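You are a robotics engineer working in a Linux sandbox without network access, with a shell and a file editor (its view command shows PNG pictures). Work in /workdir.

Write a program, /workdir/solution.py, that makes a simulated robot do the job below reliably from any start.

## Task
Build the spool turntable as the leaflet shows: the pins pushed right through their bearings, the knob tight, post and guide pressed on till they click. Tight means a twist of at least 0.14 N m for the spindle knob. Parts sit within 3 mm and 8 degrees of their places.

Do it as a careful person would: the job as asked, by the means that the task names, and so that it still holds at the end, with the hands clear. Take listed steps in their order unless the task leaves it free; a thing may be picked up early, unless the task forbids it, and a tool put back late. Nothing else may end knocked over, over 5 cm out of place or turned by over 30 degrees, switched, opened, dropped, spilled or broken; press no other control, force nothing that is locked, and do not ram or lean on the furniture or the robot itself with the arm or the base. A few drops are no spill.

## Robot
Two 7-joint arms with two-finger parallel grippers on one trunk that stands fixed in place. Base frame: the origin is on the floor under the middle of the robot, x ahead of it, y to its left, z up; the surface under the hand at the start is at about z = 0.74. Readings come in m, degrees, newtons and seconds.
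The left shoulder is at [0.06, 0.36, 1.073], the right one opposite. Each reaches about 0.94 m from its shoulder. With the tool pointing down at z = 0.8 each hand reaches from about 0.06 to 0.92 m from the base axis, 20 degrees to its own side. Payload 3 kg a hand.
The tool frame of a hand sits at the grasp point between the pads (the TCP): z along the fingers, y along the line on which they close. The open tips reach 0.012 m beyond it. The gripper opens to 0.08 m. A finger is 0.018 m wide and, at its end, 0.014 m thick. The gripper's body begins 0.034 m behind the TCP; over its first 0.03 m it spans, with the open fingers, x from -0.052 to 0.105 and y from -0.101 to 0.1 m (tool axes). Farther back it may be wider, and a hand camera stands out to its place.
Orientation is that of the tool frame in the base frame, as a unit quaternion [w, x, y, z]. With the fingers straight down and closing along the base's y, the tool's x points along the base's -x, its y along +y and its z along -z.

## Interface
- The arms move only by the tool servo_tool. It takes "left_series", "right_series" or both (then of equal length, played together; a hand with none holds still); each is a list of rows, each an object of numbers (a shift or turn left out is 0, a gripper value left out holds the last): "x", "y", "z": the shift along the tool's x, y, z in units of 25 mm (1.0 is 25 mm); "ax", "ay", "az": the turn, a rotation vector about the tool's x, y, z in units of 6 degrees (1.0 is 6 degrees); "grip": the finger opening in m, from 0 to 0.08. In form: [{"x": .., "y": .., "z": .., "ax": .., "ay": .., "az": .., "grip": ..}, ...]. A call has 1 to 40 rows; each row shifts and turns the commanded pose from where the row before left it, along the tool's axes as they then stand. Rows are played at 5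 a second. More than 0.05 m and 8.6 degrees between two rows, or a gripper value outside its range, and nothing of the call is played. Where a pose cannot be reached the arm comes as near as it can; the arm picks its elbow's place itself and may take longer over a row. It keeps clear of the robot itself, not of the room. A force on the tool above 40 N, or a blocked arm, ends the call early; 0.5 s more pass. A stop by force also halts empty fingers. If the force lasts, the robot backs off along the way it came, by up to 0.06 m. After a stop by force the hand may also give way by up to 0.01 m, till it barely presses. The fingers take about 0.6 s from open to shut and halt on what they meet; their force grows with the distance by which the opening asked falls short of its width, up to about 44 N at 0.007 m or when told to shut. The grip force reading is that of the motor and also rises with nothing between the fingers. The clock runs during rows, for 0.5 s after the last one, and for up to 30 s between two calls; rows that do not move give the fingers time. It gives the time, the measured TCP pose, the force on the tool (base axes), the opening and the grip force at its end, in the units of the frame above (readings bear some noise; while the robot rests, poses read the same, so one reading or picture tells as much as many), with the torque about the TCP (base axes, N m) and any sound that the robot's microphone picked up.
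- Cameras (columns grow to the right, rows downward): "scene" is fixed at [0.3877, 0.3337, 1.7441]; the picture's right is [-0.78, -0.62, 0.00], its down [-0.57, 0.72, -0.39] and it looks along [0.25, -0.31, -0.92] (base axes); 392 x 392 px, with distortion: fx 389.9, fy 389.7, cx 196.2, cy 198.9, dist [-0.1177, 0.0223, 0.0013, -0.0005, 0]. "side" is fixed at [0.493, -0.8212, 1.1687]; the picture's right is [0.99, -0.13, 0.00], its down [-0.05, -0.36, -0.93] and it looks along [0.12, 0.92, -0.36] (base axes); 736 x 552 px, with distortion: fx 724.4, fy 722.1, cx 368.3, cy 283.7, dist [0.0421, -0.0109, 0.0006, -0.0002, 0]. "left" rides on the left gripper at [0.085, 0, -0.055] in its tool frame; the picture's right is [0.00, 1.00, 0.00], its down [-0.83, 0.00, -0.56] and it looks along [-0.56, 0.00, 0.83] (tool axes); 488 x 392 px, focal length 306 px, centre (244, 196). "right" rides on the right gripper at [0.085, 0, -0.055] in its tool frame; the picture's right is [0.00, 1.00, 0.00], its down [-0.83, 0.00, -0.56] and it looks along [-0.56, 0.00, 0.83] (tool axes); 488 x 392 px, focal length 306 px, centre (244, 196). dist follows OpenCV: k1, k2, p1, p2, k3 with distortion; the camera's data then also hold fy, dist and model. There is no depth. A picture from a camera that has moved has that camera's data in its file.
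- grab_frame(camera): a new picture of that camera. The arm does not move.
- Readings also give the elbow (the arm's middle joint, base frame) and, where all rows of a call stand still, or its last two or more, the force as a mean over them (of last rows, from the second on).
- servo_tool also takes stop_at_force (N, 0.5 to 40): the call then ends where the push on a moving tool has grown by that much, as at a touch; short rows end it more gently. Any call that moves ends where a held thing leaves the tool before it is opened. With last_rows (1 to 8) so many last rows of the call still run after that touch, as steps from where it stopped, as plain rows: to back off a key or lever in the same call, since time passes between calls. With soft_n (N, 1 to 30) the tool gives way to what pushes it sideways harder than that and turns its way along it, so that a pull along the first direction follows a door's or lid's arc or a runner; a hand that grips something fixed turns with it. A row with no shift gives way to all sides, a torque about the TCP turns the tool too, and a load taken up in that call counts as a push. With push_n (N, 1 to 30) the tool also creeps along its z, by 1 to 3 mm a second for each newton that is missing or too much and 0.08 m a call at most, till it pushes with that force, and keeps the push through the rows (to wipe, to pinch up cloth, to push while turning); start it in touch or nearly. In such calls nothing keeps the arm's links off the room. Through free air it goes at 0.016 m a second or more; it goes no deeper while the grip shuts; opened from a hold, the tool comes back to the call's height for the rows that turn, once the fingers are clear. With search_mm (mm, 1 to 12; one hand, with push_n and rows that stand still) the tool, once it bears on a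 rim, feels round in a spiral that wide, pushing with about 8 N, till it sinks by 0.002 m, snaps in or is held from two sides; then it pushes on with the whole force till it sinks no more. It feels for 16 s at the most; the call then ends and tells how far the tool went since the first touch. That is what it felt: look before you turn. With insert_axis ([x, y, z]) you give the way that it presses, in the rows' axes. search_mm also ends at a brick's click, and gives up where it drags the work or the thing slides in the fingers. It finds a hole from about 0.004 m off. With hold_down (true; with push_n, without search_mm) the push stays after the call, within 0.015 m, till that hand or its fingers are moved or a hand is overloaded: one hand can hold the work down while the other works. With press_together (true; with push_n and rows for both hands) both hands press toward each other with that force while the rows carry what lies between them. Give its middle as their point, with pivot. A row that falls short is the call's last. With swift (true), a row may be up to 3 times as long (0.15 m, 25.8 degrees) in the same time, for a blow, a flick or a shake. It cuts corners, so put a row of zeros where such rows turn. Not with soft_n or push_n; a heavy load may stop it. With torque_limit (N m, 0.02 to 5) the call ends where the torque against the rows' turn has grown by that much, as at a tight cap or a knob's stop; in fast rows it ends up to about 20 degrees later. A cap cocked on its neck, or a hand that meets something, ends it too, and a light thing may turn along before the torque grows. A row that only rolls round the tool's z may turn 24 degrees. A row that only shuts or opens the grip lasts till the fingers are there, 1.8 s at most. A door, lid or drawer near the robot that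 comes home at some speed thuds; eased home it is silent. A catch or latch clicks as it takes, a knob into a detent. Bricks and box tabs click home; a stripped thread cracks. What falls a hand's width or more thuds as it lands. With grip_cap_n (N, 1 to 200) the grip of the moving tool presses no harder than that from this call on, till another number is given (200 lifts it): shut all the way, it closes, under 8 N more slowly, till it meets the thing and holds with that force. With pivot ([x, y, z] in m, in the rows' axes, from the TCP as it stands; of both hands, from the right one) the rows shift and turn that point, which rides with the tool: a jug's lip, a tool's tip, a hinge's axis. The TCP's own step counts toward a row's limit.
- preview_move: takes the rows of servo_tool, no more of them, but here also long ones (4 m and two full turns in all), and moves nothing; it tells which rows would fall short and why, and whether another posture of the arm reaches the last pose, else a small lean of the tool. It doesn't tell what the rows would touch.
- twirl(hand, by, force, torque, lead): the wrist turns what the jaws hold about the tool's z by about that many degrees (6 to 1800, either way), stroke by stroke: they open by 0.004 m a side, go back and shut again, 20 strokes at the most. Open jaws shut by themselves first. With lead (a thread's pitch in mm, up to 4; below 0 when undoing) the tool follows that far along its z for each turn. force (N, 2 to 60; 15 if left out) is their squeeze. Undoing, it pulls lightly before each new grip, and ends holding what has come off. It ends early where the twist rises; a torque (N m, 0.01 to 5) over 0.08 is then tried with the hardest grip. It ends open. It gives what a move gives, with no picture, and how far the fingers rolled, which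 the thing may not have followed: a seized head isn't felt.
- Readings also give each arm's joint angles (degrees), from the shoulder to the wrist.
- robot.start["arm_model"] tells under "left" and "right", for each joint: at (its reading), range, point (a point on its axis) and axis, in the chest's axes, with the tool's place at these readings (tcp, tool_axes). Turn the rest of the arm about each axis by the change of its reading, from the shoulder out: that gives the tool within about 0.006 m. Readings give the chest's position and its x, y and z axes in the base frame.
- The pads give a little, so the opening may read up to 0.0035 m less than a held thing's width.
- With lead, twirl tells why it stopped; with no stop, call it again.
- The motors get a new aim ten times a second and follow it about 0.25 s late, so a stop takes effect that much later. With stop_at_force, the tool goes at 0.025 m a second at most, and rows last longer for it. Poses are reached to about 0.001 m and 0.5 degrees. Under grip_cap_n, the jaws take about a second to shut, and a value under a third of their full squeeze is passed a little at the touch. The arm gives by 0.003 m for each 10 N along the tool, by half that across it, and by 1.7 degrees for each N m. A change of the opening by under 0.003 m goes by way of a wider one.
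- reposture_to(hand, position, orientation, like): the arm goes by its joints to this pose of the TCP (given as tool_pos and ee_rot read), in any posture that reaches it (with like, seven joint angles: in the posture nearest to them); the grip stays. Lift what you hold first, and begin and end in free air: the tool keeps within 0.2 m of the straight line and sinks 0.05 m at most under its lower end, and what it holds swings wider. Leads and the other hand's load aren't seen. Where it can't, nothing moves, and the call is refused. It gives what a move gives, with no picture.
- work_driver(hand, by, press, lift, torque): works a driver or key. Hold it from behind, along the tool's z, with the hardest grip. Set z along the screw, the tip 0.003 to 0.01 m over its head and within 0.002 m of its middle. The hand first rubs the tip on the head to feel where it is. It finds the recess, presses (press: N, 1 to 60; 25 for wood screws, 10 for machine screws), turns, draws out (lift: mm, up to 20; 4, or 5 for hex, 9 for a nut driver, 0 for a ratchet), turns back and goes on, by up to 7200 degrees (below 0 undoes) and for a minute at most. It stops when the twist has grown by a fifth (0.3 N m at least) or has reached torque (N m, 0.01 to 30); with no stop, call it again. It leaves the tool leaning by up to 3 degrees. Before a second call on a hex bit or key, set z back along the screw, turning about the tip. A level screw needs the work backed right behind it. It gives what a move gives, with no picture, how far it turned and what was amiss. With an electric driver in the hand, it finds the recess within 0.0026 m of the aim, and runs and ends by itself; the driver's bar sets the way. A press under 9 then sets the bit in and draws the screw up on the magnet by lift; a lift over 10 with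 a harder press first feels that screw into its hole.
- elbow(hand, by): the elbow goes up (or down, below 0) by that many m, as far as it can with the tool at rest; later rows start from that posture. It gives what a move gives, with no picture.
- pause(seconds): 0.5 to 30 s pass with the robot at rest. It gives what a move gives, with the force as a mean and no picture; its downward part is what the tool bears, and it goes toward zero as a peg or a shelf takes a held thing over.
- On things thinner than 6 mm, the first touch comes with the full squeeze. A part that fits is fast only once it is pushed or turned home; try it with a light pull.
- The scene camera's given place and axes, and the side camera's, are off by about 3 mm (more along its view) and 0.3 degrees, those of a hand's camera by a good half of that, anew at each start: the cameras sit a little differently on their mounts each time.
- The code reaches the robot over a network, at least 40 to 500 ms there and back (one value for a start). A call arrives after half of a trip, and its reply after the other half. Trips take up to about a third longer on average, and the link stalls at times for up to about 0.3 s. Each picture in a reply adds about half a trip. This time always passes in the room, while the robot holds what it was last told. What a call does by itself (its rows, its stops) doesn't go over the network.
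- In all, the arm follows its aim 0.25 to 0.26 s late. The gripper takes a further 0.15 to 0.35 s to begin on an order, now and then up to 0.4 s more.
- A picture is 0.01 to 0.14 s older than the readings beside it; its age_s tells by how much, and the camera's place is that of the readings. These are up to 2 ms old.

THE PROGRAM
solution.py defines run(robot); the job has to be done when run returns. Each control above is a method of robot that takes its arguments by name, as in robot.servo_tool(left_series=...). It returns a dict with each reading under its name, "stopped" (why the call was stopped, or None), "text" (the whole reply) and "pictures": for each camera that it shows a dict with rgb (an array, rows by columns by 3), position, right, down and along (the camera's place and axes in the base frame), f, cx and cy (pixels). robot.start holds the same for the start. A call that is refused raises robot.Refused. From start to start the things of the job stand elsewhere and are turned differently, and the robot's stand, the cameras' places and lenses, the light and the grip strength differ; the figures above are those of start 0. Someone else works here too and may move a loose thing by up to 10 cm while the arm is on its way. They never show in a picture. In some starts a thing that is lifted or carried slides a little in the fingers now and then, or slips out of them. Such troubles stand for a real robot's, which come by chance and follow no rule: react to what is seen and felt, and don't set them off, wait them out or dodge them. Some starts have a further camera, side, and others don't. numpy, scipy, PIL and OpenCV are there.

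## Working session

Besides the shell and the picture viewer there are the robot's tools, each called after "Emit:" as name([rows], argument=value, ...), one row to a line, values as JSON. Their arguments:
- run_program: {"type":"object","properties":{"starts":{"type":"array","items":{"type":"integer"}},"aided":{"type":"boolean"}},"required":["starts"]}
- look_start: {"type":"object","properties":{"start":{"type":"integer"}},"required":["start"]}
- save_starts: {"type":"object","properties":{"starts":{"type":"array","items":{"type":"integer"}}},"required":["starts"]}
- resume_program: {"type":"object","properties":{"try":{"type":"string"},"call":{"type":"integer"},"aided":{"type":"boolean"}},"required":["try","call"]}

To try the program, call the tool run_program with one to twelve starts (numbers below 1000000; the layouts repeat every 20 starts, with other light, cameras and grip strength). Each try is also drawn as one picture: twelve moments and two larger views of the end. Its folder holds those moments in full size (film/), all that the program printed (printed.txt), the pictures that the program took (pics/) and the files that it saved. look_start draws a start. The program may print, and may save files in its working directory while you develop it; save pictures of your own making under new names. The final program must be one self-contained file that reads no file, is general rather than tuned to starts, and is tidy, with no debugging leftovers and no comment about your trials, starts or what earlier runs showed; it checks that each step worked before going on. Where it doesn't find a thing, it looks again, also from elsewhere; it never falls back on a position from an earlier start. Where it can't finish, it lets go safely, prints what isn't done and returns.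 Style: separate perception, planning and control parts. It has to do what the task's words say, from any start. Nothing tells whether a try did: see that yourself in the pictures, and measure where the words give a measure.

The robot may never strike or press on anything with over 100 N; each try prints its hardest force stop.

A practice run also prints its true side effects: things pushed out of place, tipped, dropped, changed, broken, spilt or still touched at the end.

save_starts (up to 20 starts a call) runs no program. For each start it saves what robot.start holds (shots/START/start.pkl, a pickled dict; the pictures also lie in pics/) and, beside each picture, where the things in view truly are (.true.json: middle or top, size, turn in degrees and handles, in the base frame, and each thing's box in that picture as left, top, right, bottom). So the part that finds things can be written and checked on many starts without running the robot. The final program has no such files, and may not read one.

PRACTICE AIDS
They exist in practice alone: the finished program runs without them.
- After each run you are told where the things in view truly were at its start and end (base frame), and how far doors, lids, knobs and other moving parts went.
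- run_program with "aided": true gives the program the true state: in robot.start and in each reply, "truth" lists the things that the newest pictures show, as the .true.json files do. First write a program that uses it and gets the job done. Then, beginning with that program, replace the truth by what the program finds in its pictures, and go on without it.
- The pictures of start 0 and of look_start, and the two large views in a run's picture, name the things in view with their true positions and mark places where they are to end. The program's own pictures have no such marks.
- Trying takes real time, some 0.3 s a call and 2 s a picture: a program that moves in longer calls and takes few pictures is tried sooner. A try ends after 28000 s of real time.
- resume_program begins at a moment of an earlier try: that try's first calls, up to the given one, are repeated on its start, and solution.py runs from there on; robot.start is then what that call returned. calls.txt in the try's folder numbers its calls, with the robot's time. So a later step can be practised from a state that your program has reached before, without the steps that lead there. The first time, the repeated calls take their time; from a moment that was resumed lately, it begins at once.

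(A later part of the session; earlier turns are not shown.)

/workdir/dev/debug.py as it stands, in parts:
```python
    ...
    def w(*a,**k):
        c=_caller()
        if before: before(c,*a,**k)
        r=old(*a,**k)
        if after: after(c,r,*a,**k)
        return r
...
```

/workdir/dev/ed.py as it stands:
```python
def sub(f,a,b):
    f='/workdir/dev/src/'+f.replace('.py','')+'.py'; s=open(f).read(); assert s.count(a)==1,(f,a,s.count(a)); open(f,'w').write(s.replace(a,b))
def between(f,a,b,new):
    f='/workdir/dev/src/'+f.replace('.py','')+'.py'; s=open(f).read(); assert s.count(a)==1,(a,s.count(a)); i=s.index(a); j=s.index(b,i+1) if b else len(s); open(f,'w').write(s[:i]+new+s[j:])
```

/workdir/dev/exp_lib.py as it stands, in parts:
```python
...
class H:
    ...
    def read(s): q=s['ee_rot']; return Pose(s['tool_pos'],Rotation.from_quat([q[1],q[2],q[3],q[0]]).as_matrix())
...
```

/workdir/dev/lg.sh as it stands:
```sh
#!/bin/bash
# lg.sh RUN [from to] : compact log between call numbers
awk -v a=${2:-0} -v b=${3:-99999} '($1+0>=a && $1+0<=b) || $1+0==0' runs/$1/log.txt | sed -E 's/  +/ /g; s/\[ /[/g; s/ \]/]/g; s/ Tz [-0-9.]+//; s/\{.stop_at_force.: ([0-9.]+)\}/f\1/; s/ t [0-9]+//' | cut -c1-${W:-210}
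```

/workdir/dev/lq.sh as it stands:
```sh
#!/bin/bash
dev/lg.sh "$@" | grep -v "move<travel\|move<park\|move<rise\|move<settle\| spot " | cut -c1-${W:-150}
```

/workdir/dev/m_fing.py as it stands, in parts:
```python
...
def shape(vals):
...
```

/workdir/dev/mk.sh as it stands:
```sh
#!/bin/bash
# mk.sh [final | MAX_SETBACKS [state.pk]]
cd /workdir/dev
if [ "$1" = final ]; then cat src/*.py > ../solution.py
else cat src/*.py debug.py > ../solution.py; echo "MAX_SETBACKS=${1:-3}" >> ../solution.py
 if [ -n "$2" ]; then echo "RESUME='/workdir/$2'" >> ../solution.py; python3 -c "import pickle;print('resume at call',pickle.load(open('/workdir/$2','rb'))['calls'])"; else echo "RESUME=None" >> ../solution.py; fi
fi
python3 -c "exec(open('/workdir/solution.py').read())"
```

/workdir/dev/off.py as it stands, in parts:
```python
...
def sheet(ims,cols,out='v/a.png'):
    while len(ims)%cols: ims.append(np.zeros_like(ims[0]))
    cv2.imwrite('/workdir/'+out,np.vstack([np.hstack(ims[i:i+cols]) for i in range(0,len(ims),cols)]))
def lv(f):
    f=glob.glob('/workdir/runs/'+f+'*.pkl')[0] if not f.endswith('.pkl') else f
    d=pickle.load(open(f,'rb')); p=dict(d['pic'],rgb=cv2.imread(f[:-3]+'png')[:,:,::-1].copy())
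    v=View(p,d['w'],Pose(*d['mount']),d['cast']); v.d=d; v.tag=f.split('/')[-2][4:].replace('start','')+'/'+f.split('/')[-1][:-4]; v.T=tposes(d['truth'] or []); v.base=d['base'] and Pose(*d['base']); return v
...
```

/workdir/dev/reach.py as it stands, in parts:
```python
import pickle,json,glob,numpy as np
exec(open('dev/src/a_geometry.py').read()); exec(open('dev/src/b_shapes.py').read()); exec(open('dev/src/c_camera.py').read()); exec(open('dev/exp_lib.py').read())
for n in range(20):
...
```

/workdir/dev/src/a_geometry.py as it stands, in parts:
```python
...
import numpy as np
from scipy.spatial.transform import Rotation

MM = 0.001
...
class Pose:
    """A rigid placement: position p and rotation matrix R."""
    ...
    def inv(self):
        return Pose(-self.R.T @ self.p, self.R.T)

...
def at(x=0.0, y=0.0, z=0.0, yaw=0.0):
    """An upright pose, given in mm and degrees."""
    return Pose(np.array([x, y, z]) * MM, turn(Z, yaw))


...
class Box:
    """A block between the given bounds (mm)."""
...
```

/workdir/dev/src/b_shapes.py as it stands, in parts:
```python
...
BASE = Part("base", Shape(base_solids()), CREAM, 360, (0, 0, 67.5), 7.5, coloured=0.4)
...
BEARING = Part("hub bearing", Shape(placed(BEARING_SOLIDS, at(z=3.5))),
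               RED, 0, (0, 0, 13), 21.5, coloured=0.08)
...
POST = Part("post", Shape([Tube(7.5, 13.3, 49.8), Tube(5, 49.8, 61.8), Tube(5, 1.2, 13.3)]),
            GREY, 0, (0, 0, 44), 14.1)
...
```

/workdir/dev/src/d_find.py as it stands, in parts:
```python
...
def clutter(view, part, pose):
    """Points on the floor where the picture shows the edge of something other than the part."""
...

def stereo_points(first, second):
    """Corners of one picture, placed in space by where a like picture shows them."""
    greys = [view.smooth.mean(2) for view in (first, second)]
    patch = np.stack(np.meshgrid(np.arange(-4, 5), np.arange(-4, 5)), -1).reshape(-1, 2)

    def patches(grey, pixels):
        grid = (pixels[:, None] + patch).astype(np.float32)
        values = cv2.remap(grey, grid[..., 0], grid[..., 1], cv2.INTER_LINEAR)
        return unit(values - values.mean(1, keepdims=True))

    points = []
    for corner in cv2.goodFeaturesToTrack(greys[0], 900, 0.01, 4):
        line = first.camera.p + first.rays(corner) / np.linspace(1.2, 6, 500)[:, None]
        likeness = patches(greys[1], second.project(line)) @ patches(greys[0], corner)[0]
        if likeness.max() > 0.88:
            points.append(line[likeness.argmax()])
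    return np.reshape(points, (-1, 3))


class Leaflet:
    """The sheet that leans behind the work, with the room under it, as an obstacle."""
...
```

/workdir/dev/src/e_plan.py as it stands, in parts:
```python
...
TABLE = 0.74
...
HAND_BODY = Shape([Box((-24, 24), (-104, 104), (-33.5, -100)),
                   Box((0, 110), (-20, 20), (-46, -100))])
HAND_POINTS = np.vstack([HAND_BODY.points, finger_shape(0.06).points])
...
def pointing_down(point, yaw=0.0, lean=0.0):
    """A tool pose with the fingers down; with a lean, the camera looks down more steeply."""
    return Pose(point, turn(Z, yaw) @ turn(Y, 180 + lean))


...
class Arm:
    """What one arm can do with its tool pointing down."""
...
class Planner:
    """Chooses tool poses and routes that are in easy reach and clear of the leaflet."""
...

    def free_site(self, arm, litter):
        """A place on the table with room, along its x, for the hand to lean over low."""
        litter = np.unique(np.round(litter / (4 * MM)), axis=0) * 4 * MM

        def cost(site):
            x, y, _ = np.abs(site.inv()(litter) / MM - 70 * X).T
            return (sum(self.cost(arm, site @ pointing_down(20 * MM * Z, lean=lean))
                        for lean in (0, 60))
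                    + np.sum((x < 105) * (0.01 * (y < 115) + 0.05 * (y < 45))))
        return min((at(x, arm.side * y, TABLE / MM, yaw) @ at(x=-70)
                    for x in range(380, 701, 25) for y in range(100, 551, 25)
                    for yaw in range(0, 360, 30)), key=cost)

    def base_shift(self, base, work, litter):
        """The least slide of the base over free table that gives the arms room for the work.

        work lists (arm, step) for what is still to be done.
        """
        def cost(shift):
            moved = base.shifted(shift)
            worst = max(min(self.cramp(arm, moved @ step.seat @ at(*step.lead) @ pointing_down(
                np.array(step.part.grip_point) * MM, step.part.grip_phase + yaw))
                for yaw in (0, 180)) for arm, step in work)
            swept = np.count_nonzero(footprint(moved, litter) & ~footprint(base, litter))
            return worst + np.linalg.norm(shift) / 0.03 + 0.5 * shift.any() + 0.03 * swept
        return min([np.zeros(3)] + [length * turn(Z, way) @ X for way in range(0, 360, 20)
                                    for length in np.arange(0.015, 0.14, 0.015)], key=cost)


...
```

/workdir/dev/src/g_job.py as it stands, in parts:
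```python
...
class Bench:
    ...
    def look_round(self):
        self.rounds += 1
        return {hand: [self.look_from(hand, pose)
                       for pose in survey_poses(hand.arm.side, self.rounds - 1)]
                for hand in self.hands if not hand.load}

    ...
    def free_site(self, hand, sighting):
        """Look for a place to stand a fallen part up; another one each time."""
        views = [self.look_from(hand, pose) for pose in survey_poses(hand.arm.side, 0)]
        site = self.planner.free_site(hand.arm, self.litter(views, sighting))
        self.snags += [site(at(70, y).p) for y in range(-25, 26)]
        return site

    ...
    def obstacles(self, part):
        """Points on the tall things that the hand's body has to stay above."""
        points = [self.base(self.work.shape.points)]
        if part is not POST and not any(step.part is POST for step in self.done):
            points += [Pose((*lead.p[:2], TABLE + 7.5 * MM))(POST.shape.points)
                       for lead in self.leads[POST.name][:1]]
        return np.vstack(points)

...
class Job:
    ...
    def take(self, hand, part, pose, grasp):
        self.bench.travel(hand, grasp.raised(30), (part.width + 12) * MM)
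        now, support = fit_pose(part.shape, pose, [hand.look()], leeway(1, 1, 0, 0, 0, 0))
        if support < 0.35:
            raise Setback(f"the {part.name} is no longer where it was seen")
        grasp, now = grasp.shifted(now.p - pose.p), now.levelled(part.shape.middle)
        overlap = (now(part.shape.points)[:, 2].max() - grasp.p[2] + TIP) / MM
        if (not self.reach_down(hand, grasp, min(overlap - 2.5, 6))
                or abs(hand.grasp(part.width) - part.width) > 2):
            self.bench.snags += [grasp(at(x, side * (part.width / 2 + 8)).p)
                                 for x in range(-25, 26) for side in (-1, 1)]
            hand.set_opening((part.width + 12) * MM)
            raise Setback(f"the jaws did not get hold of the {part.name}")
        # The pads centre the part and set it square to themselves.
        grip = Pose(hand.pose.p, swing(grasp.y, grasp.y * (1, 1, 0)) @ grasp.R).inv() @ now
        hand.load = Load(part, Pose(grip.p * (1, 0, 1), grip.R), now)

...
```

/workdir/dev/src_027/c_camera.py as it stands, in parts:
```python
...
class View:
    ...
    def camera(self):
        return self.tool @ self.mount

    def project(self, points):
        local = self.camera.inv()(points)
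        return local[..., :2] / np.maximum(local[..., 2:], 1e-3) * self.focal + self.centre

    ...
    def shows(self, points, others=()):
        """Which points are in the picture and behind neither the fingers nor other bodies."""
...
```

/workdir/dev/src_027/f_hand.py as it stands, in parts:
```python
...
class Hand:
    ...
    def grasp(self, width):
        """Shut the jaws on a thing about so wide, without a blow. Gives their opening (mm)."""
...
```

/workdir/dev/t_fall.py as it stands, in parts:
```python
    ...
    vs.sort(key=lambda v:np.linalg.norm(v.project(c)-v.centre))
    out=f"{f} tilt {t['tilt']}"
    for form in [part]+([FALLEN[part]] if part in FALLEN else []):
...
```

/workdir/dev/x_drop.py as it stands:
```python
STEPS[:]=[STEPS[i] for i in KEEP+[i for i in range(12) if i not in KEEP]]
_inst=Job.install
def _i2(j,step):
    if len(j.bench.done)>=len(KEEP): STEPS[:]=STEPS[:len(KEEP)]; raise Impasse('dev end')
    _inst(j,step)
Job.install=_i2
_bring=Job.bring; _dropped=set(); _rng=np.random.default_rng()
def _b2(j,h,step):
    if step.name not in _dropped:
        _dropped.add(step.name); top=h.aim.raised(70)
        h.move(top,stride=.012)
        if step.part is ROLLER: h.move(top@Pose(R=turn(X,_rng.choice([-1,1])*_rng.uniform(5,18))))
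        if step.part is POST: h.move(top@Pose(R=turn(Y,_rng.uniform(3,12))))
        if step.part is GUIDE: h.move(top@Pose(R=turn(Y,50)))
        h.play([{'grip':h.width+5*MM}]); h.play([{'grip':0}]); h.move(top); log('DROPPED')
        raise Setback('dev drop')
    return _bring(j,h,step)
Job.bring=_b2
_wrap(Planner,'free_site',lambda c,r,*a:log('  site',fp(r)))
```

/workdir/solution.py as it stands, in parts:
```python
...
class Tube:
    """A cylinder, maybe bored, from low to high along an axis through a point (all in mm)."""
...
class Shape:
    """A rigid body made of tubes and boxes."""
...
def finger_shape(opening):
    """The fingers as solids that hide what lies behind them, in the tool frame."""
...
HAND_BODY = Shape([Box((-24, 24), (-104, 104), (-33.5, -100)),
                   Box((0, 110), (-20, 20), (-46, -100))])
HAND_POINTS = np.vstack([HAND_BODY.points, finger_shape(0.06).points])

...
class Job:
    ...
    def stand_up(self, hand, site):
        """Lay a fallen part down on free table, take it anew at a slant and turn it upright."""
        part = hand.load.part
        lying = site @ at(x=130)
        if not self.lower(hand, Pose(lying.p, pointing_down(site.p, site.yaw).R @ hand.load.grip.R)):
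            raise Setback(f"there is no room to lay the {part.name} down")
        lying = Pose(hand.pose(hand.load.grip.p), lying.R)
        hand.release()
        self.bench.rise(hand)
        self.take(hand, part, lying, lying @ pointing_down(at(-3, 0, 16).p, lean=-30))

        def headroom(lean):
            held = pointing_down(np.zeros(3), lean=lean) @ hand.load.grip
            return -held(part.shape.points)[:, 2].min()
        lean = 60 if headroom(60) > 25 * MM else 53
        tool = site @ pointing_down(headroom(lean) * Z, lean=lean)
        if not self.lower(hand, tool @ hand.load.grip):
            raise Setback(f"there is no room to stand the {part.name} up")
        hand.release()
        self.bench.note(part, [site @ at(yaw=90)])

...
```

View /workdir/v/a.png

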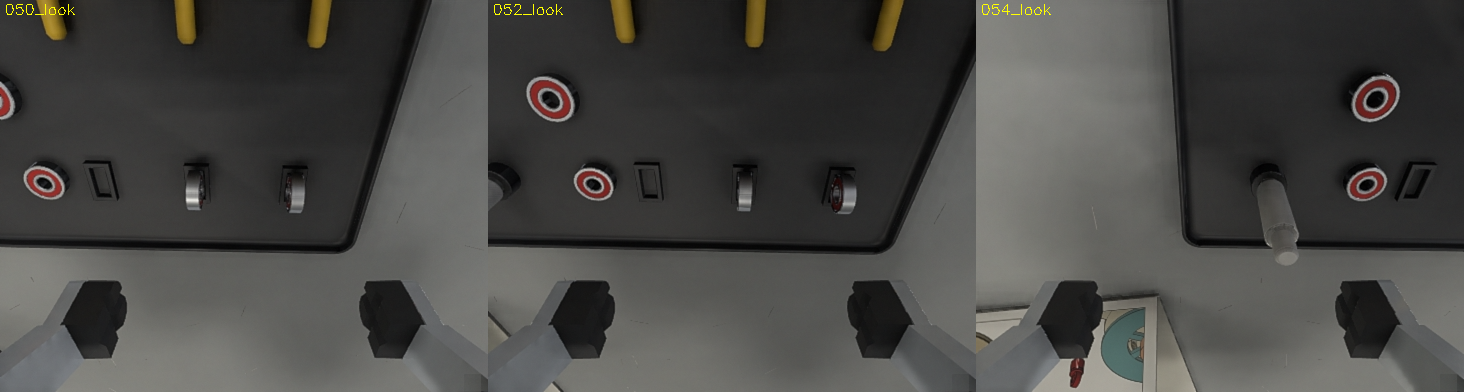

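```bash
cd /workdir; python3 - <<'E'
exec(open('dev/ed.py').read())
sub('e_plan','''                   Box((0, 110), (-20, 20), (-46, -100))])''','''                   Box((0, 110), (-20, 20), (-46, -100)), Box((-56, 0), (-22, 22), (-43, -100))])''')
sub('g_job','for x in range(-25, 26) for side in (-1, 1)]','for x in np.linspace(-9, 9, 25) for side in (-1, 1)]')
sub('g_job','''        site = self.planner.free_site(hand.arm, self.litter(views, sighting))
''','''        site = self.planner.free_site(hand.arm, self.litter(views, sighting),
                                      self.obstacles(sighting.part))
''')
sub('g_job','if part is not POST and not any','if part.name != POST.name and not any')
between('e_plan','    def free_site(','    def base_shift','''    def free_site(self, arm, litter, obstacles):
        """A place on the table with room, along its x, for the hand to lean over low."""
        litter = np.unique(np.round(litter / (4 * MM)), axis=0) * 4 * MM

        def under(site, points, half_width):
            x, y, _ = site.inv()(points).T / MM
            return np.count_nonzero((x > -35) & (x < 175) & (np.abs(y) < half_width))

        def cost(site):
            return (sum(self.cost(arm, site @ pointing_down(20 * MM * Z, lean=lean))
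                        for lean in (0, 60)) + 0.03 * under(site, litter, 45)
                    + 0.01 * under(site, litter, 110) + 0.2 * under(site, obstacles, 120))
        return min((at(x, arm.side * y, TABLE / MM, yaw) @ at(x=-70)
                    for x in range(360, 711, 25) for y in range(50, 551, 25)
                    for yaw in range(0, 360, 30)), key=cost)

''')
sub('g_job','[site(at(70, y).p) for y in range(-25, 26)]','[site(at(x, y).p) for x in range(50, 91, 4) for y in range(-20, 21, 4)]')
E
cat > dev/t_site.py <<'E'
exec(open('dev/off.py').read())
st=pickle.load(open('shots/0/start.pkl','rb')); arm=Arm(st,'left'); ims=[]
for d in sorted(glob.glob('runs/027_*'))[:12]:
    vs=[lv('/workdir/'+f) for f in sorted(glob.glob(d+'/0*look_round.pkl'))[4:8]]; s=pickle.load(open(d+'/state0.pk','rb')); P=Planner()
    if s['leaflet']: P.leaflet=Leaflet.__new__(Leaflet); P.leaflet.__dict__=s['leaflet']
    lit=np.vstack([clutter(v,BEARING,Pose((0,0,.746))) for v in vs]); obs=np.vstack([Pose(*s['base'])(BASE.shape.points),Pose(*s['leads']['post'][0])(POST.shape.points)])
    t=time.time(); site=P.free_site(arm,lit,obs)
    g=np.stack(np.meshgrid(np.arange(.8,-.2,-.003),np.arange(1,.2,-.003)),-1)[...,::-1]; g=np.dstack([g,np.full(g.shape[:2],.74)]); im=np.zeros(g.shape,np.uint8)
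    for v in vs:
        px=v.project(g).astype(np.float32); w=cv2.remap(v.rgb[:,:,::-1].copy(),px[...,0],px[...,1],1); m=(im.sum(2)==0)&(px[...,1]<280+112*(v.tool.p[0]>.6)); im[m]=w[m]
    uv=lambda p:np.c_[(.8-p[:,1])/.003,(1-p[:,0])/.003].astype(np.int32)
    for u in uv(lit): cv2.circle(im,tuple(u.tolist()),0,(255,0,255))
    cv2.polylines(im,[uv(site(np.array([[-35,-110,0],[175,-110,0],[175,110,0],[-35,110,0]])*MM))],True,(0,255,0)); cv2.circle(im,tuple(uv(site.p[None])[0].tolist()),4,(0,255,0),-1); ims.append(im)
print(time.time()-t); sheet(ims,4)
E
OMP_NUM_THREADS=1 python3 dev/t_site.py
```

```text
0.9826648235321045
```

View /workdir/v/a.png

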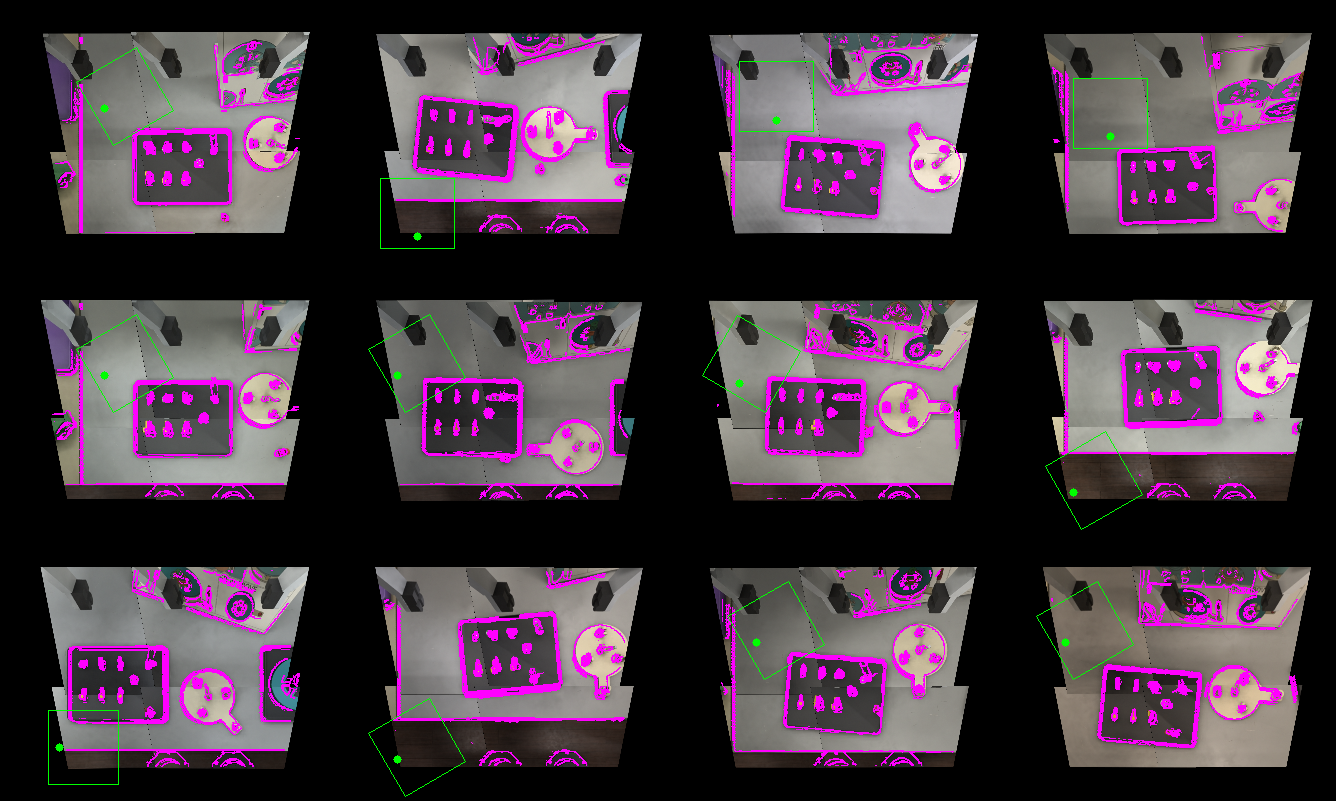

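```bash
cd /workdir; python3 - <<'E'
exec(open('dev/ed.py').read())
sub('a_geometry','from scipy.spatial.transform','from scipy.spatial import cKDTree\nfrom scipy.spatial.transform')
sub('d_find','''def stereo_points(''','''def unusable_ground(views, litter, base):
    """A grid of points over all but the bare table that the pictures show round the base."""
    span = np.arange(-0.9, 0.9, 6 * MM)
    grid = base.p + list(itertools.product(span, span, [0]))
    bare = (np.any([view.shows(grid) for view in views], axis=0)
            & (cKDTree(litter[:, :2]).query(grid[:, :2])[0] > 5 * MM))
    regions = cv2.connectedComponents(bare.reshape(len(span), -1).astype(np.uint8),
                                      connectivity=4)[1].ravel()
    beside = regions[bare & (np.abs(np.linalg.norm(grid - base.p, axis=1) - 92 * MM) < 6 * MM)]
    table = [region for region in set(beside) if np.mean(beside == region) > 0.2]
    return grid[~np.isin(regions, table)]


def stereo_points(''')
between('e_plan','    def free_site(','    def base_shift','''    def free_site(self, arm, unusable, obstacles):
        """A place on the table with room, along its x, for the hand to lean over low."""
        tree = cKDTree(unusable)

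        def under(site, points, length, half_width):
            x, y, _ = site.inv()(points).T / MM
            return np.count_nonzero((x > -30) & (x < length) & (np.abs(y) < half_width))

        def cost(site):
            near = unusable[tree.query_ball_point(site(70 * MM * X), 0.15)]
            return (sum(self.cost(arm, site @ pointing_down(20 * MM * Z, lean=lean))
                        for lean in (0, 60)) + 0.1 * under(site, near, 165, 35)
                    + 0.01 * under(site, near, 150, 110) + 0.2 * under(site, obstacles, 180, 120))
        return min((at(x, arm.side * y, TABLE / MM, yaw) @ at(x=-70)
                    for x in range(340, 781, 20) for y in range(0, 601, 20)
                    for yaw in range(0, 360, 30)), key=cost)

''')
sub('g_job','''        site = self.planner.free_site(hand.arm, self.litter(views, sighting),
                                      self.obstacles(sighting.part))
''','''        unusable = unusable_ground(views, self.litter(views, sighting), self.base)
        site = self.planner.free_site(hand.arm, unusable, self.obstacles(sighting.part))
''')
s=open('dev/t_site.py').read().replace("t=time.time(); site","t=time.time(); lit=unusable_ground(vs,lit,Pose(*s['base'])); site"); open('dev/t_site.py','w').write(s)
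E
OMP_NUM_THREADS=1 python3 dev/t_site.py
```

```text
2.810699224472046
```

View /workdir/v/a.png

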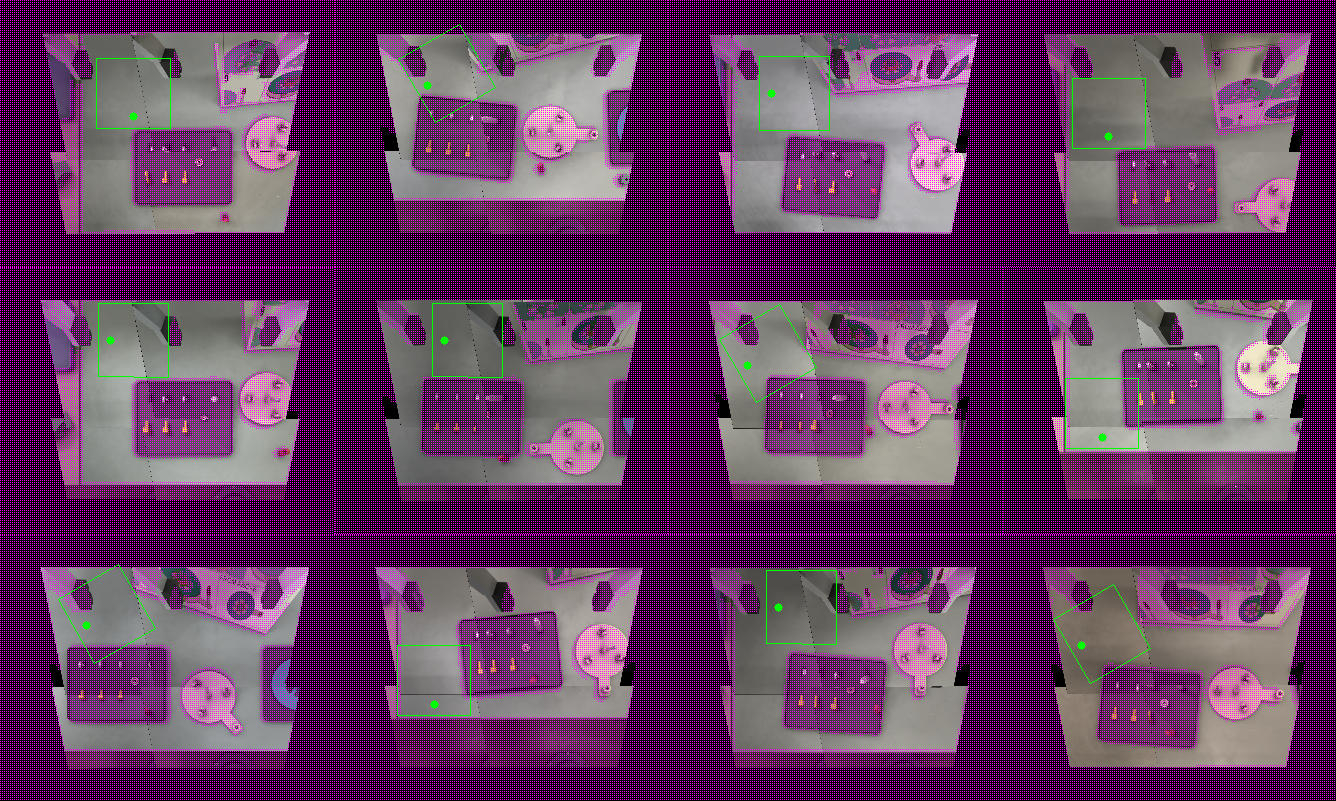

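```bash
cd /workdir; python3 - <<'E'
exec(open('dev/ed.py').read())
sub('e_plan','HAND_POINTS = np.vstack([HAND_BODY.points, finger_shape(0.06).points])','''WRIST = Shape([Tube(60, -290, -110)])
HAND_POINTS = np.vstack([HAND_BODY.points, WRIST.points, finger_shape(0.06).points])
LYING_PLACE = at(x=130)''')
sub('e_plan','''            return (sum(self.cost(arm, site @ pointing_down(20 * MM * Z, lean=lean))
                        for lean in (0, 60)) + 0.1 * under(site, near, 165, 35)
''','''            tools = [place @ pointing_down(20 * MM * Z, lean=lean)
                     for place, lean in ((site @ LYING_PLACE, 0), (site, 60), (site, 0))]
            return (sum(self.cost(arm, tool) for tool in tools) + 0.1 * under(site, near, 165, 35)
''')
sub('g_job','site @ at(x=130)','site @ LYING_PLACE')
E
dev/mk.sh 8; echo "KEEP=[0,10,11]" >> solution.py; cat dev/x_drop.py >> solution.py
```

```text
(no output)
```

Emit:
run_program(starts=[48,42], aided=true)

```text
start 48: the program ran to its end; ended at 1333 s after 551 calls; force stops 0; side effects: none; picture: runs/031_start48/film.png
truly, at the start (base frame, m): turntable base middle [0.458, 0.105, 0.772], turned 92.0 degrees; ball bearing middle [0.614, 0.486, 0.757], turned -1.0 degrees; axle pin middle [0.524, 0.488, 0.753], turned 179.0 degrees; ball bearing middle [0.613, 0.431, 0.757], turned -1.0 degrees; axle pin middle [0.523, 0.433, 0.753], turned 179.0 degrees; ball bearing middle [0.611, 0.376, 0.757], turned -1.0 degrees; axle pin middle [0.521, 0.378, 0.753], turned 179.0 degrees; spool platter middle [0.548, -0.135, 0.756], turned -90.0 degrees; ball bearing middle [0.564, 0.337, 0.749], turned -91.0 degrees; spool collar middle [0.571, -0.287, 0.753], turned 25.0 degrees; spindle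 knob middle [0.544, -0.385, 0.746], turned -173.0 degrees; guide post middle [0.611, 0.291, 0.777], turned -91.0 degrees; filament guide middle [0.428, 0.286, 0.756], turned -146.0 degrees; bearing tray middle [0.553, 0.387, 0.748], turned -91.0 degrees; platter tray middle [0.548, -0.18, 0.746], turned -90.0 degrees
truly, at the end (base frame, m): turntable base middle [0.458, 0.105, 0.772], turned 92.0 degrees; ball bearing middle [0.413, 0.1, 0.761], turned -118.0 degrees; axle pin middle [0.522, 0.487, 0.753], turned 178.0 degrees; ball bearing middle [0.61, 0.43, 0.757], turned -2.0 degrees; axle pin middle [0.521, 0.433, 0.753], turned 178.0 degrees; ball bearing middle [0.724, 0.386, 0.743], turned 166.0 degrees; axle pin middle [0.519, 0.378, 0.753], turned 178.0 degrees; spool platter middle [0.548, -0.135, 0.756], turned -90.0 degrees; ball bearing middle [0.561, 0.336, 0.749], turned -92.0 degrees; spool collar middle [0.571, -0.287, 0.753], turned 25.0 degrees; spindle knob middle [0.544, -0.385, 0.746], turned -173.0 degrees; guide post middle [0.668, 0.317, 0.756], turned -68.0 degrees; filament guide middle [0.424, 0.287, 0.756], turned -143.0 degrees; printed pulley middle [0.448, -0.58, 0.753], turned -90.0 degrees; printed cube middle [0.448, -0.67, 0.757], turned -82.0 degrees; cable clip packet middle [0.548, -0.575, 0.753], turned -86.0 degrees
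truly, parts that move: white carton left top flap turns from 90 (shut) to 0 (open) degrees: 0 at the start, 0 to 0 on the way, 0 at the end
bearing 1 in its fork: dev drop.
bearing 1 in its fork: the jaws did not get hold of the fork bearing.
bearing 1 in its fork: the jaws did not get hold of the fork bearing.
post clicked into its socket: dev drop.
Stopped: no post is to be seen.
Not done: post clicked into its socket, guide clicked onto the post, bearing 2 in its fork, bearing 3 in its fork, pin 1 through its bearing, pin 2 through its bearing, pin 3 through its bearing, platter on the spindle, bearing in the hub, collar over the hub, knob tight on the spindle.

start 42: the program ran to its end; ended at 805 s after 402 calls; force stops 0; side effects: tt post is still touched; picture: runs/031_start42/film.png
truly, at the start (base frame, m): turntable base middle [0.6, 0.124, 0.772], turned -92.0 degrees; ball bearing middle [0.655, 0.501, 0.757], turned -6.0 degrees; axle pin middle [0.565, 0.51, 0.753], turned 174.0 degrees; ball bearing middle [0.649, 0.446, 0.757], turned -6.0 degrees; axle pin middle [0.56, 0.456, 0.753], turned 174.0 degrees; ball bearing middle [0.643, 0.392, 0.757], turned -6.0 degrees; axle pin middle [0.554, 0.401, 0.753], turned 174.0 degrees; spool platter middle [0.618, -0.118, 0.756], turned -87.0 degrees; ball bearing middle [0.583, 0.339, 0.749], turned 84.0 degrees; spool collar middle [0.586, -0.404, 0.747], turned -50.0 degrees; spindle knob middle [0.459, -0.063, 0.746], turned -69.0 degrees; guide post middle [0.636, 0.307, 0.777], turned -96.0 degrees; filament guide middle [0.492, 0.181, 0.756], turned -132.0 degrees; platter tray middle [0.62, -0.163, 0.746], turned -87.0 degrees; bearing tray middle [0.586, 0.408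, 0.748], turned -96.0 degrees
truly, at the end (base frame, m): turntable base middle [0.597, 0.127, 0.772], turned -94.0 degrees; ball bearing middle [0.656, 0.499, 0.757], turned -5.0 degrees; axle pin middle [0.566, 0.509, 0.753], turned 174.0 degrees; ball bearing middle [0.649, 0.444, 0.757], turned -5.0 degrees; axle pin middle [0.56, 0.454, 0.753], turned 174.0 degrees; ball bearing middle [0.642, 0.128, 0.761], turned 56.0 degrees; axle pin middle [0.554, 0.4, 0.753], turned 175.0 degrees; spool platter middle [0.618, -0.118, 0.756], turned -87.0 degrees; ball bearing middle [0.581, 0.337, 0.749], turned 83.0 degrees; spool collar middle [0.586, -0.404, 0.747], turned -50.0 degrees; spindle knob middle [0.459, -0.063, 0.746], turned -69.0 degrees; guide post middle [0.592, 0.035, 0.78], turned -124.0 degrees; filament guide middle [0.492, 0.181, 0.756], turned -132.0 degrees; platter tray middle [0.62, -0.163, 0.746], turned -87.0 degrees; printed pulley middle [0.498, -0.58, 0.753], turned -90.0 degrees; printed cube middle [0.498, -0.67, 0.757], turned -82.0 degrees
bearing 1 in its fork: dev drop.
post clicked into its socket: dev drop.
post clicked into its socket: there was no click.
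post clicked into its socket: there was no click.
post clicked into its socket: there was no click.
post clicked into its socket: there was no click.
post clicked into its socket: there was no click.
post clicked into its socket: there was no click.
dev stop
```

```bash
cd /workdir; cat > dev/lf.sh <<'E'
#!/bin/bash
dev/lq.sh "$@" | grep "STEP\|DROP\|SETB\|refine\|site\|STOP\|grasp.* [0-9][0-9] $\|take \[" | sed -E 's/ F \[[^]]*\]//; s/ f3.0//; s/ [>.] [lr] / /' | awk '{k=($2=="refine")?$1 $2 $NF:$2} k!=p||$2=="SETBACK"{print} {p=k}' | awk '!($2=="refine" && $0~/ 0\.[0-2][0-9]? /)' | cut -c1-90
E
chmod +x dev/lf.sh; dev/lf.sh 031_start42 40 330; echo; dev/lf.sh 031_start48 40 330
```

```text
44 DROPPED
44 SETBACK dev drop
52 refine fork bearing [641.2 384.3 750.4]|-45 0.3 
52 refine fork bearing [641.7 384.5 750.2]|0 0.84 FALLEN 
60 site [740. 590. 740.]|-90
62 take [641.7 384.6 750.2]|0 d [-0. 0.1 -0.] 0.0 0.94
69 set_opening<grasp 1 [641.3 385.1 762.6]|-30 w 20.9 35 
77 probe<lower 17 STOP [739.9 460.9 752.8]|-90 w 20.9 35 
82 take [740.2 461. 740.4]|-90 d [0.2 1.1 -0.] 0.0 0.62
88 set_opening<grasp 1 [741.5 464.8 756.9]|-90 w 20.9 35 
96 probe<lower 17 STOP [739.8 590.3 756.7]|-90 w 20.9 35 
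103 refine fork bearing [740.8 601. 740.1]|-2 0.57 
103 refine fork bearing [740.8 601. 740.1]|-2 0.58 
105 take [741. 601.3 740.1]|-2 d [0.2 0.3 0.] 0.0 0.85
111 set_opening<grasp 1 [740.8 601.1 761.9]|-2 w 6.8 35 
121 probe<sink 18 STOP [644.6 126.1 781.6]|58 w 6.8 35 
127 STEP post clicked into its socket
131 refine post [634.8 303.8 745.9]|0 0.62 
133 take [634.8 304.1 745.9]|0 d [0. 0.3 -0.] 0.0 0.77
140 set_opening<grasp 1 [635.3 304.5 789.2]|0 w 14.3 35 
145 DROPPED
145 SETBACK dev drop
162 site [430. 600. 740.]|0
164 take [614.9 343.4 746.5]|39 d [0.1 0.4 -0.] 0.0 0.82
171 set_opening<grasp 1 [614.4 343.7 760.9]|39 w 13.7 35 
179 probe<lower 17 STOP [560.1 600.7 754.5]|-0 w 13.7 35 
185 take [559.2 600.9 740.2]|0 d [-0.2 0.9 -0.] 0.0 0.4
190 set_opening<grasp 1 [555.9 601.5 756.1]|0 w 13.9 35 
196 probe<lower 17 STOP [429.5 599.6 774.1]|-0 w 13.9 35 
203 refine post [421.3 599.2 740.]|0 0.63 
203 refine post [421.3 599.2 740.]|0 0.63 
205 take [421. 599.5 740.]|0 d [-0.2 0.3 -0.] 0.0 0.77
212 set_opening<grasp 1 [420.8 599.2 783.5]|-0 w 14.1 35 
222 probe<sink 17 STOP [597.6 31. 792.4]|-32 w 14.1 35 
224 probe<click_on 9 f12 STOP [597.7 30.6 792.4]|-32 w 14.1 35 
227 SETBACK there was no click
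240 probe<sink 18 STOP [596.3 31.7 792.1]|-33 w 14.1 35 
242 probe<click_on 9 f12 STOP [596.5 31.4 792.2]|-33 w 14.1 35 
245 SETBACK there was no click
254 probe<lower 17 STOP [421.8 599.4 783.7]|-0 w 14.1 35 
263 refine post [421.1 599.3 740.1]|0 0.68 
265 take [421.3 599.5 740.1]|0 d [0.2 0.2 -0.] 0.0 0.82
272 set_opening<grasp 1 [422. 598.7 785.]|-0 w 13.9 35 
282 probe<sink 17 STOP [596.2 31.7 793.]|-33 w 13.9 35 
284 probe<click_on 9 f12 STOP [596.3 31.6 792.9]|-33 w 13.9 35 
287 SETBACK there was no click
300 probe<sink 18 STOP [595. 33.3 793.2]|-33 w 13.9 35 
302 probe<click_on 9 f12 STOP [594.9 33.2 793.2]|-33 w 13.9 35 
305 SETBACK there was no click
314 probe<lower 17 STOP [422.9 600. 784.9]|0 w 13.9 35 
323 refine post [420. 599.7 740.1]|0 0.65 
325 take [420.2 600.1 740.1]|0 d [0.3 0.4 -0.] 0.0 0.8
330 set_opening<grasp 1 [420.2 600.6 784.3]|-0 w 13.8 35 

42 DROPPED
42 SETBACK dev drop
50 refine fork bearing [609.6 358.4 747.5]|0 0.55 FALLEN 
58 site [815. 480.6 740.]|-120
60 take [610.2 358.4 747.5]|0 d [0.6 0.1 -0.] 0.0 0.47
65 set_opening<grasp 1 [611. 359.7 760.1]|-90 w 24.5 38 
66 SETBACK the jaws did not get hold of the fork bearing
73 refine fork bearing [608.9 357.3 747.2]|40 0.37 
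73 refine fork bearing [609. 359.1 748.1]|0 0.81 FALLEN 11
81 site [720. 590. 740.]|-90
83 take [609.8 359.1 748.1]|0 d [0.7 0. -0.] 0.0 0.74
88 set_opening<grasp 1 [609.9 358.7 762.6]|-75 w 20.8 40 
94 probe<lower 17 STOP [719.7 460.7 756.4]|-90 w 20.8 40 
99 take [719.7 462.1 741.8]|-90 d [-0.1 1.7 -0.] 0.0 0.4
104 set_opening<grasp 1 [719.5 464.7 757.9]|-90 w 0.0 31 
105 SETBACK the jaws did not get hold of the fork bearing
112 refine fork bearing [610.1 484.4 746.1]|-3 0.5 
112 refine fork bearing [609.7 484.4 747.3]|-0 0.47 
114 take [610.6 484.4 746.1]|-3 d [0.5 0. 0.] 0.0 0.8
119 set_opening<grasp 1 [610.5 484.7 767.]|-3 w 6.6 40 
127 probe<sink 18 STOP [412.6 100.6 781.8]|-118 w 7.0 40 
133 STEP post clicked into its socket
137 refine post [605.4 289.7 746.]|0 0.7 
139 take [605.3 289.8 746.]|0 d [-0.1 0.2 -0.] 0.0 0.81
144 set_opening<grasp 1 [605.8 289.6 790.]|0 w 13.8 40 
149 DROPPED
149 SETBACK dev drop
```

```bash
cd /workdir; python3 - <<'E'
exec(open('dev/off.py').read())
ims=[]
for f in ['031_start42/131','031_start42/154','031_start42/164','031_start42/185','031_start42/201','031_start42/203','031_start48/155','031_start48/099']:
    v=lv(f); t=[t for t in v.d['truth'] if t['name'].endswith('post')]
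    if '099' in f: t=[dict(centre=[.72,.461,.745],tilt=0)]
    if not t: print(f,'none'); continue
    t=t[0]; print(f,t); c=v.project(np.array(t['centre'])); half=.04*306/v.camera.inv()(t['centre'])[2]; k=190/half
    im=cv2.warpAffine(v.rgb[:,:,::-1].copy(),np.array([[k,0,190-k*c[0]],[0,k,190-k*c[1]]]),(380,380),flags=cv2.INTER_CUBIC); cv2.putText(im,v.tag,(2,12),0,.4,(0,255,255),1); ims.append(im)
sheet(ims,4)
E
dev/lq.sh 031_start48 88 106; dev/lg.sh 031_start48 150 175 | grep spot; dev/lq.sh 027_start42 425 440 | grep "sink\|click"
```

```text
031_start42/131 {'name': 'guide post', 'centre': [0.635, 0.305, 0.777], 'size': [0.015, 0.015, 0.063], 'yaw': -96.0, 'tilt': 0, 'foot_top_z': [0.746, 0.809]}
031_start42/154 {'name': 'guide post', 'centre': [0.616, 0.344, 0.754], 'size': [0.015, 0.015, 0.063], 'yaw': -51.0, 'tilt': 90, 'foot_top_z': [0.744, 0.763]}
031_start42/164 {'name': 'guide post', 'centre': [0.616, 0.344, 0.754], 'size': [0.015, 0.015, 0.063], 'yaw': -51.0, 'tilt': 90, 'foot_top_z': [0.744, 0.763]}
031_start42/185 {'name': 'guide post', 'centre': [0.56, 0.602, 0.748], 'size': [0.015, 0.015, 0.063], 'yaw': -90.0, 'tilt': 90, 'foot_top_z': [0.738, 0.757]}
031_start42/201 {'name': 'guide post', 'centre': [0.422, 0.6, 0.771], 'size': [0.015, 0.015, 0.063], 'yaw': -108.0, 'tilt': 180, 'foot_top_z': [0.74, 0.803]}
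031_start42/203 {'name': 'guide post', 'centre': [0.422, 0.6, 0.771], 'size': [0.015, 0.015, 0.063], 'yaw': -108.0, 'tilt': 180, 'foot_top_z': [0.74, 0.803]}
88 . l set_opening<grasp 1 [609.9 358.7 762.6]|-75 F [-0.7 -0.1 2.] w 20.8 40 
90 held fork bearing [-0.4 0.2 14.6] d [-0.2 0.2 -0.] [0. -0. -0.] 0.46
92 > l probe<lower 9 f3.0 [719.5 460.5 769.8]|-90 F [0.6 -0.4 0.2] w 20.8 40 
93 settle err [-0.2 0.1 -0.6]
94 > l probe<lower 17 f3.0 STOP [719.7 460.7 756.4]|-90 F [-0.4 -0.4 -1.] w 20.8 40 
95 > l probe<lower 5 f3.0 STOP [719.7 460.8 756.4]|-90 F [1.1 0.6 0.2] w 20.8 40 
96 . l set_opening<release 1 [719.7 460.7 756.4]|-90 F [0.1 0.2 0.4] w 29.9 0 
99 take [719.7 462.1 741.8]|-90 d [-0.1 1.7 -0.] 0.0 0.4
100 > l probe<reach_down 5 f3.0 [719.5 464.4 771.8]|-90 F [-0.1 0.2 0.2] w 33.7 0 
101 settle err [-0.1 -0.7 0.3]
102 > l probe<reach_down 8 f3.0 [719.5 464.8 758.2]|-90 F [-0.1 -0.7 0.5] w 33.7 0 
103 . l set_opening<grasp 1 [719.6 464.8 758.]|-90 F [0.4 -0.2 0.5] w 23.9 0 
104 . l set_opening<grasp 1 [719.5 464.7 757.9]|-90 F [-0.6 -0.4 -0.3] w 0.0 31 
105 . l set_opening<take 1 [719.5 464.7 758.]|-90 F [-0.8 -0.4 0.3] w 34.0 0 
105 SETBACK the jaws did not get hold of the fork bearing
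152 spot base 152_locate_base ['[457. 74.6 739.7]|92 0.64']
154 spot post 154_look ['[544. 345.5 743.7]|0 0.29']
154 spot post 154_look ['[683.1 315.4 742.6]|1 0.48', '[628.6 374.6 741.9]|0 0.30', '[658.8 291.5 743.1]|88 0.28']
158 spot post 156_look []
158 spot post 158_look []
158 spot post 156_look ['[658.6 288.3 742.4]|-89 0.28', '[677.5 311.3 743.1]|2 0.26']
158 spot post 158_look ['[676.5 321.6 742.5]|161 0.32', '[662.9 328.3 743.5]|146 0.25']
160 spot post 160_look ['[560.3 327.5 743.1]|0 0.25']
160 spot post 160_look ['[625.8 426.5 742.7]|171 0.30', '[631.9 482.8 743.6]|0 0.28', '[662.3 314.5 742.9]|79 0.25']
162 spot post 160_look ['[560.3 327.5 743.1]|0 0.25']
162 spot post 162_look []
162 spot post 160_look []
162 spot post 162_look ['[571. 352.8 743.]|58 0.27']
164 spot post 164_look ['[530.9 347.8 743.3]|0 0.26', '[568.6 309.6 743.4]|0 0.25']
164 spot post 164_look ['[686.3 317.4 743.2]|8 0.33', '[628.3 305.3 743.1]|40 0.29', '[571.2 316. 743.7]|119 0.26', '[669.5 290.3 742.6]|88 0.26', '[630.3 429.7 743.3]|-3 0.25']
168 spot post 166_look []
168 spot post 168_look []
168 spot post 166_look []
168 spot post 168_look []
170 spot post 170_look []
170 spot post 170_look ['[651.4 508.3 743.1]|-85 0.29']
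174 spot post 172_look []
174 spot post 174_look []
174 spot post 172_look []
174 spot post 174_look []
433 > l probe<sink 17 f3.0 STOP [609.9 27.9 792.3]|-26 F [-0.5 -0.6 0.6] w 14.1 35 ['heard: snap']
434 > l probe<sink 4 f3.0 STOP [609.9 27.9 792.3]|-26 F [0.3 -0.5 0.4] w 14.1 35 
435 > l probe<click_on 9 f12 STOP [609.9 27.8 792.2]|-26 F [-0.1 0.4 0.6] w 14.1 35 
436 > l probe<click_on 8 f12 STOP [610. 27.8 792.2]|-26 F [-0.4 0.2 0.5] w 14.1 35 
440 STEP guide clicked onto the postTraceback (most recent call last):
  File "<stdin>", line 4, in <module>
  File "<string>", line 38, in lv
IndexError: list index out of range
```

View /workdir/v/a.png

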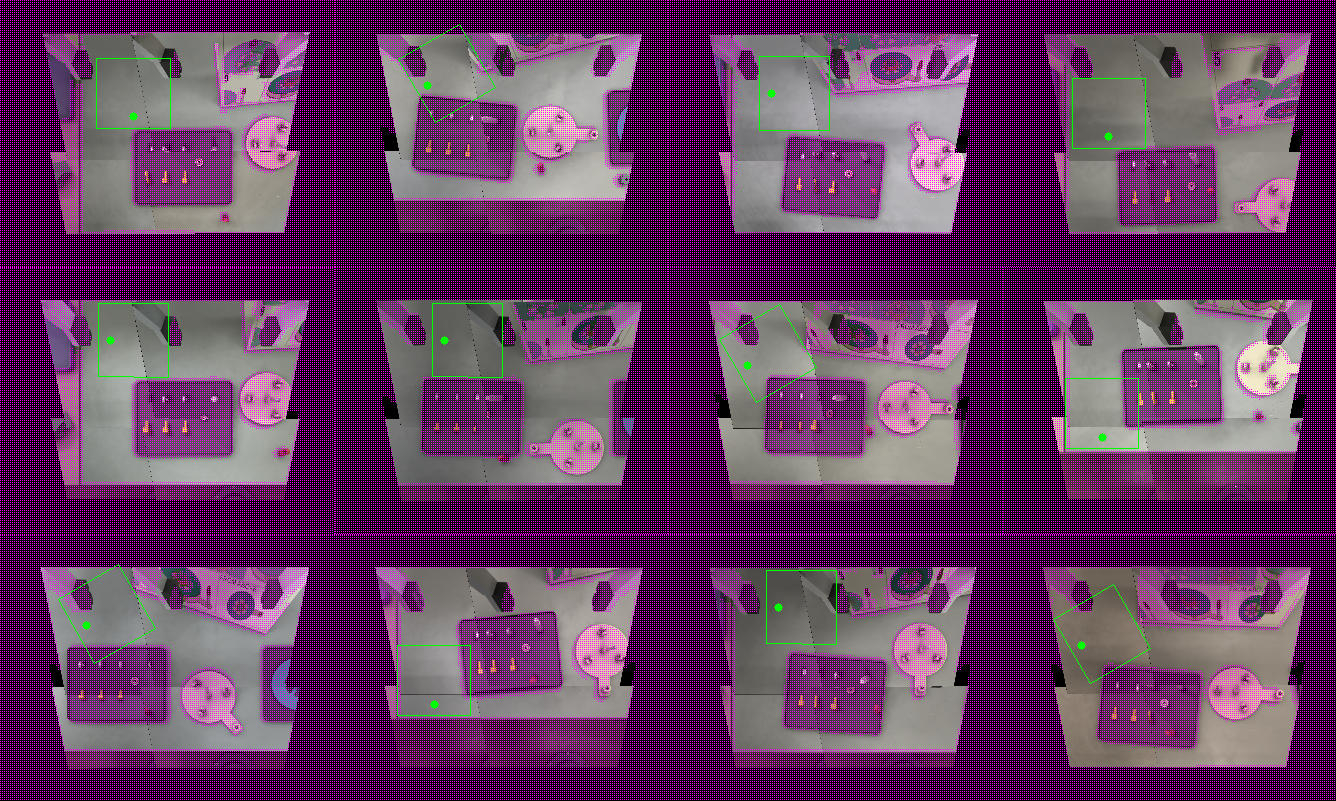

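```bash
cd /workdir; python3 - <<'E'
exec(open('dev/off.py').read())
ims=[]
for f in ['031_start42/131','031_start42/154','031_start42/164','031_start42/185','031_start42/201','031_start42/203','031_start48/156','031_start48/158']:
    v=lv(f); t=[t for t in v.d['truth'] if t['name'].endswith('post')][0]
    c=v.project(np.array(t['centre'])); half=.04*306/v.camera.inv()(t['centre'])[2]; k=190/half
    im=cv2.warpAffine(v.rgb[:,:,::-1].copy(),np.array([[k,0,190-k*c[0]],[0,k,190-k*c[1]]]),(380,380),flags=cv2.INTER_CUBIC); cv2.putText(im,v.tag+f" {t['tilt']}",(2,12),0,.4,(0,255,255),1); ims.append(im)
sheet(ims,4,'v/b.png')
E
```

```text
(no output)
```

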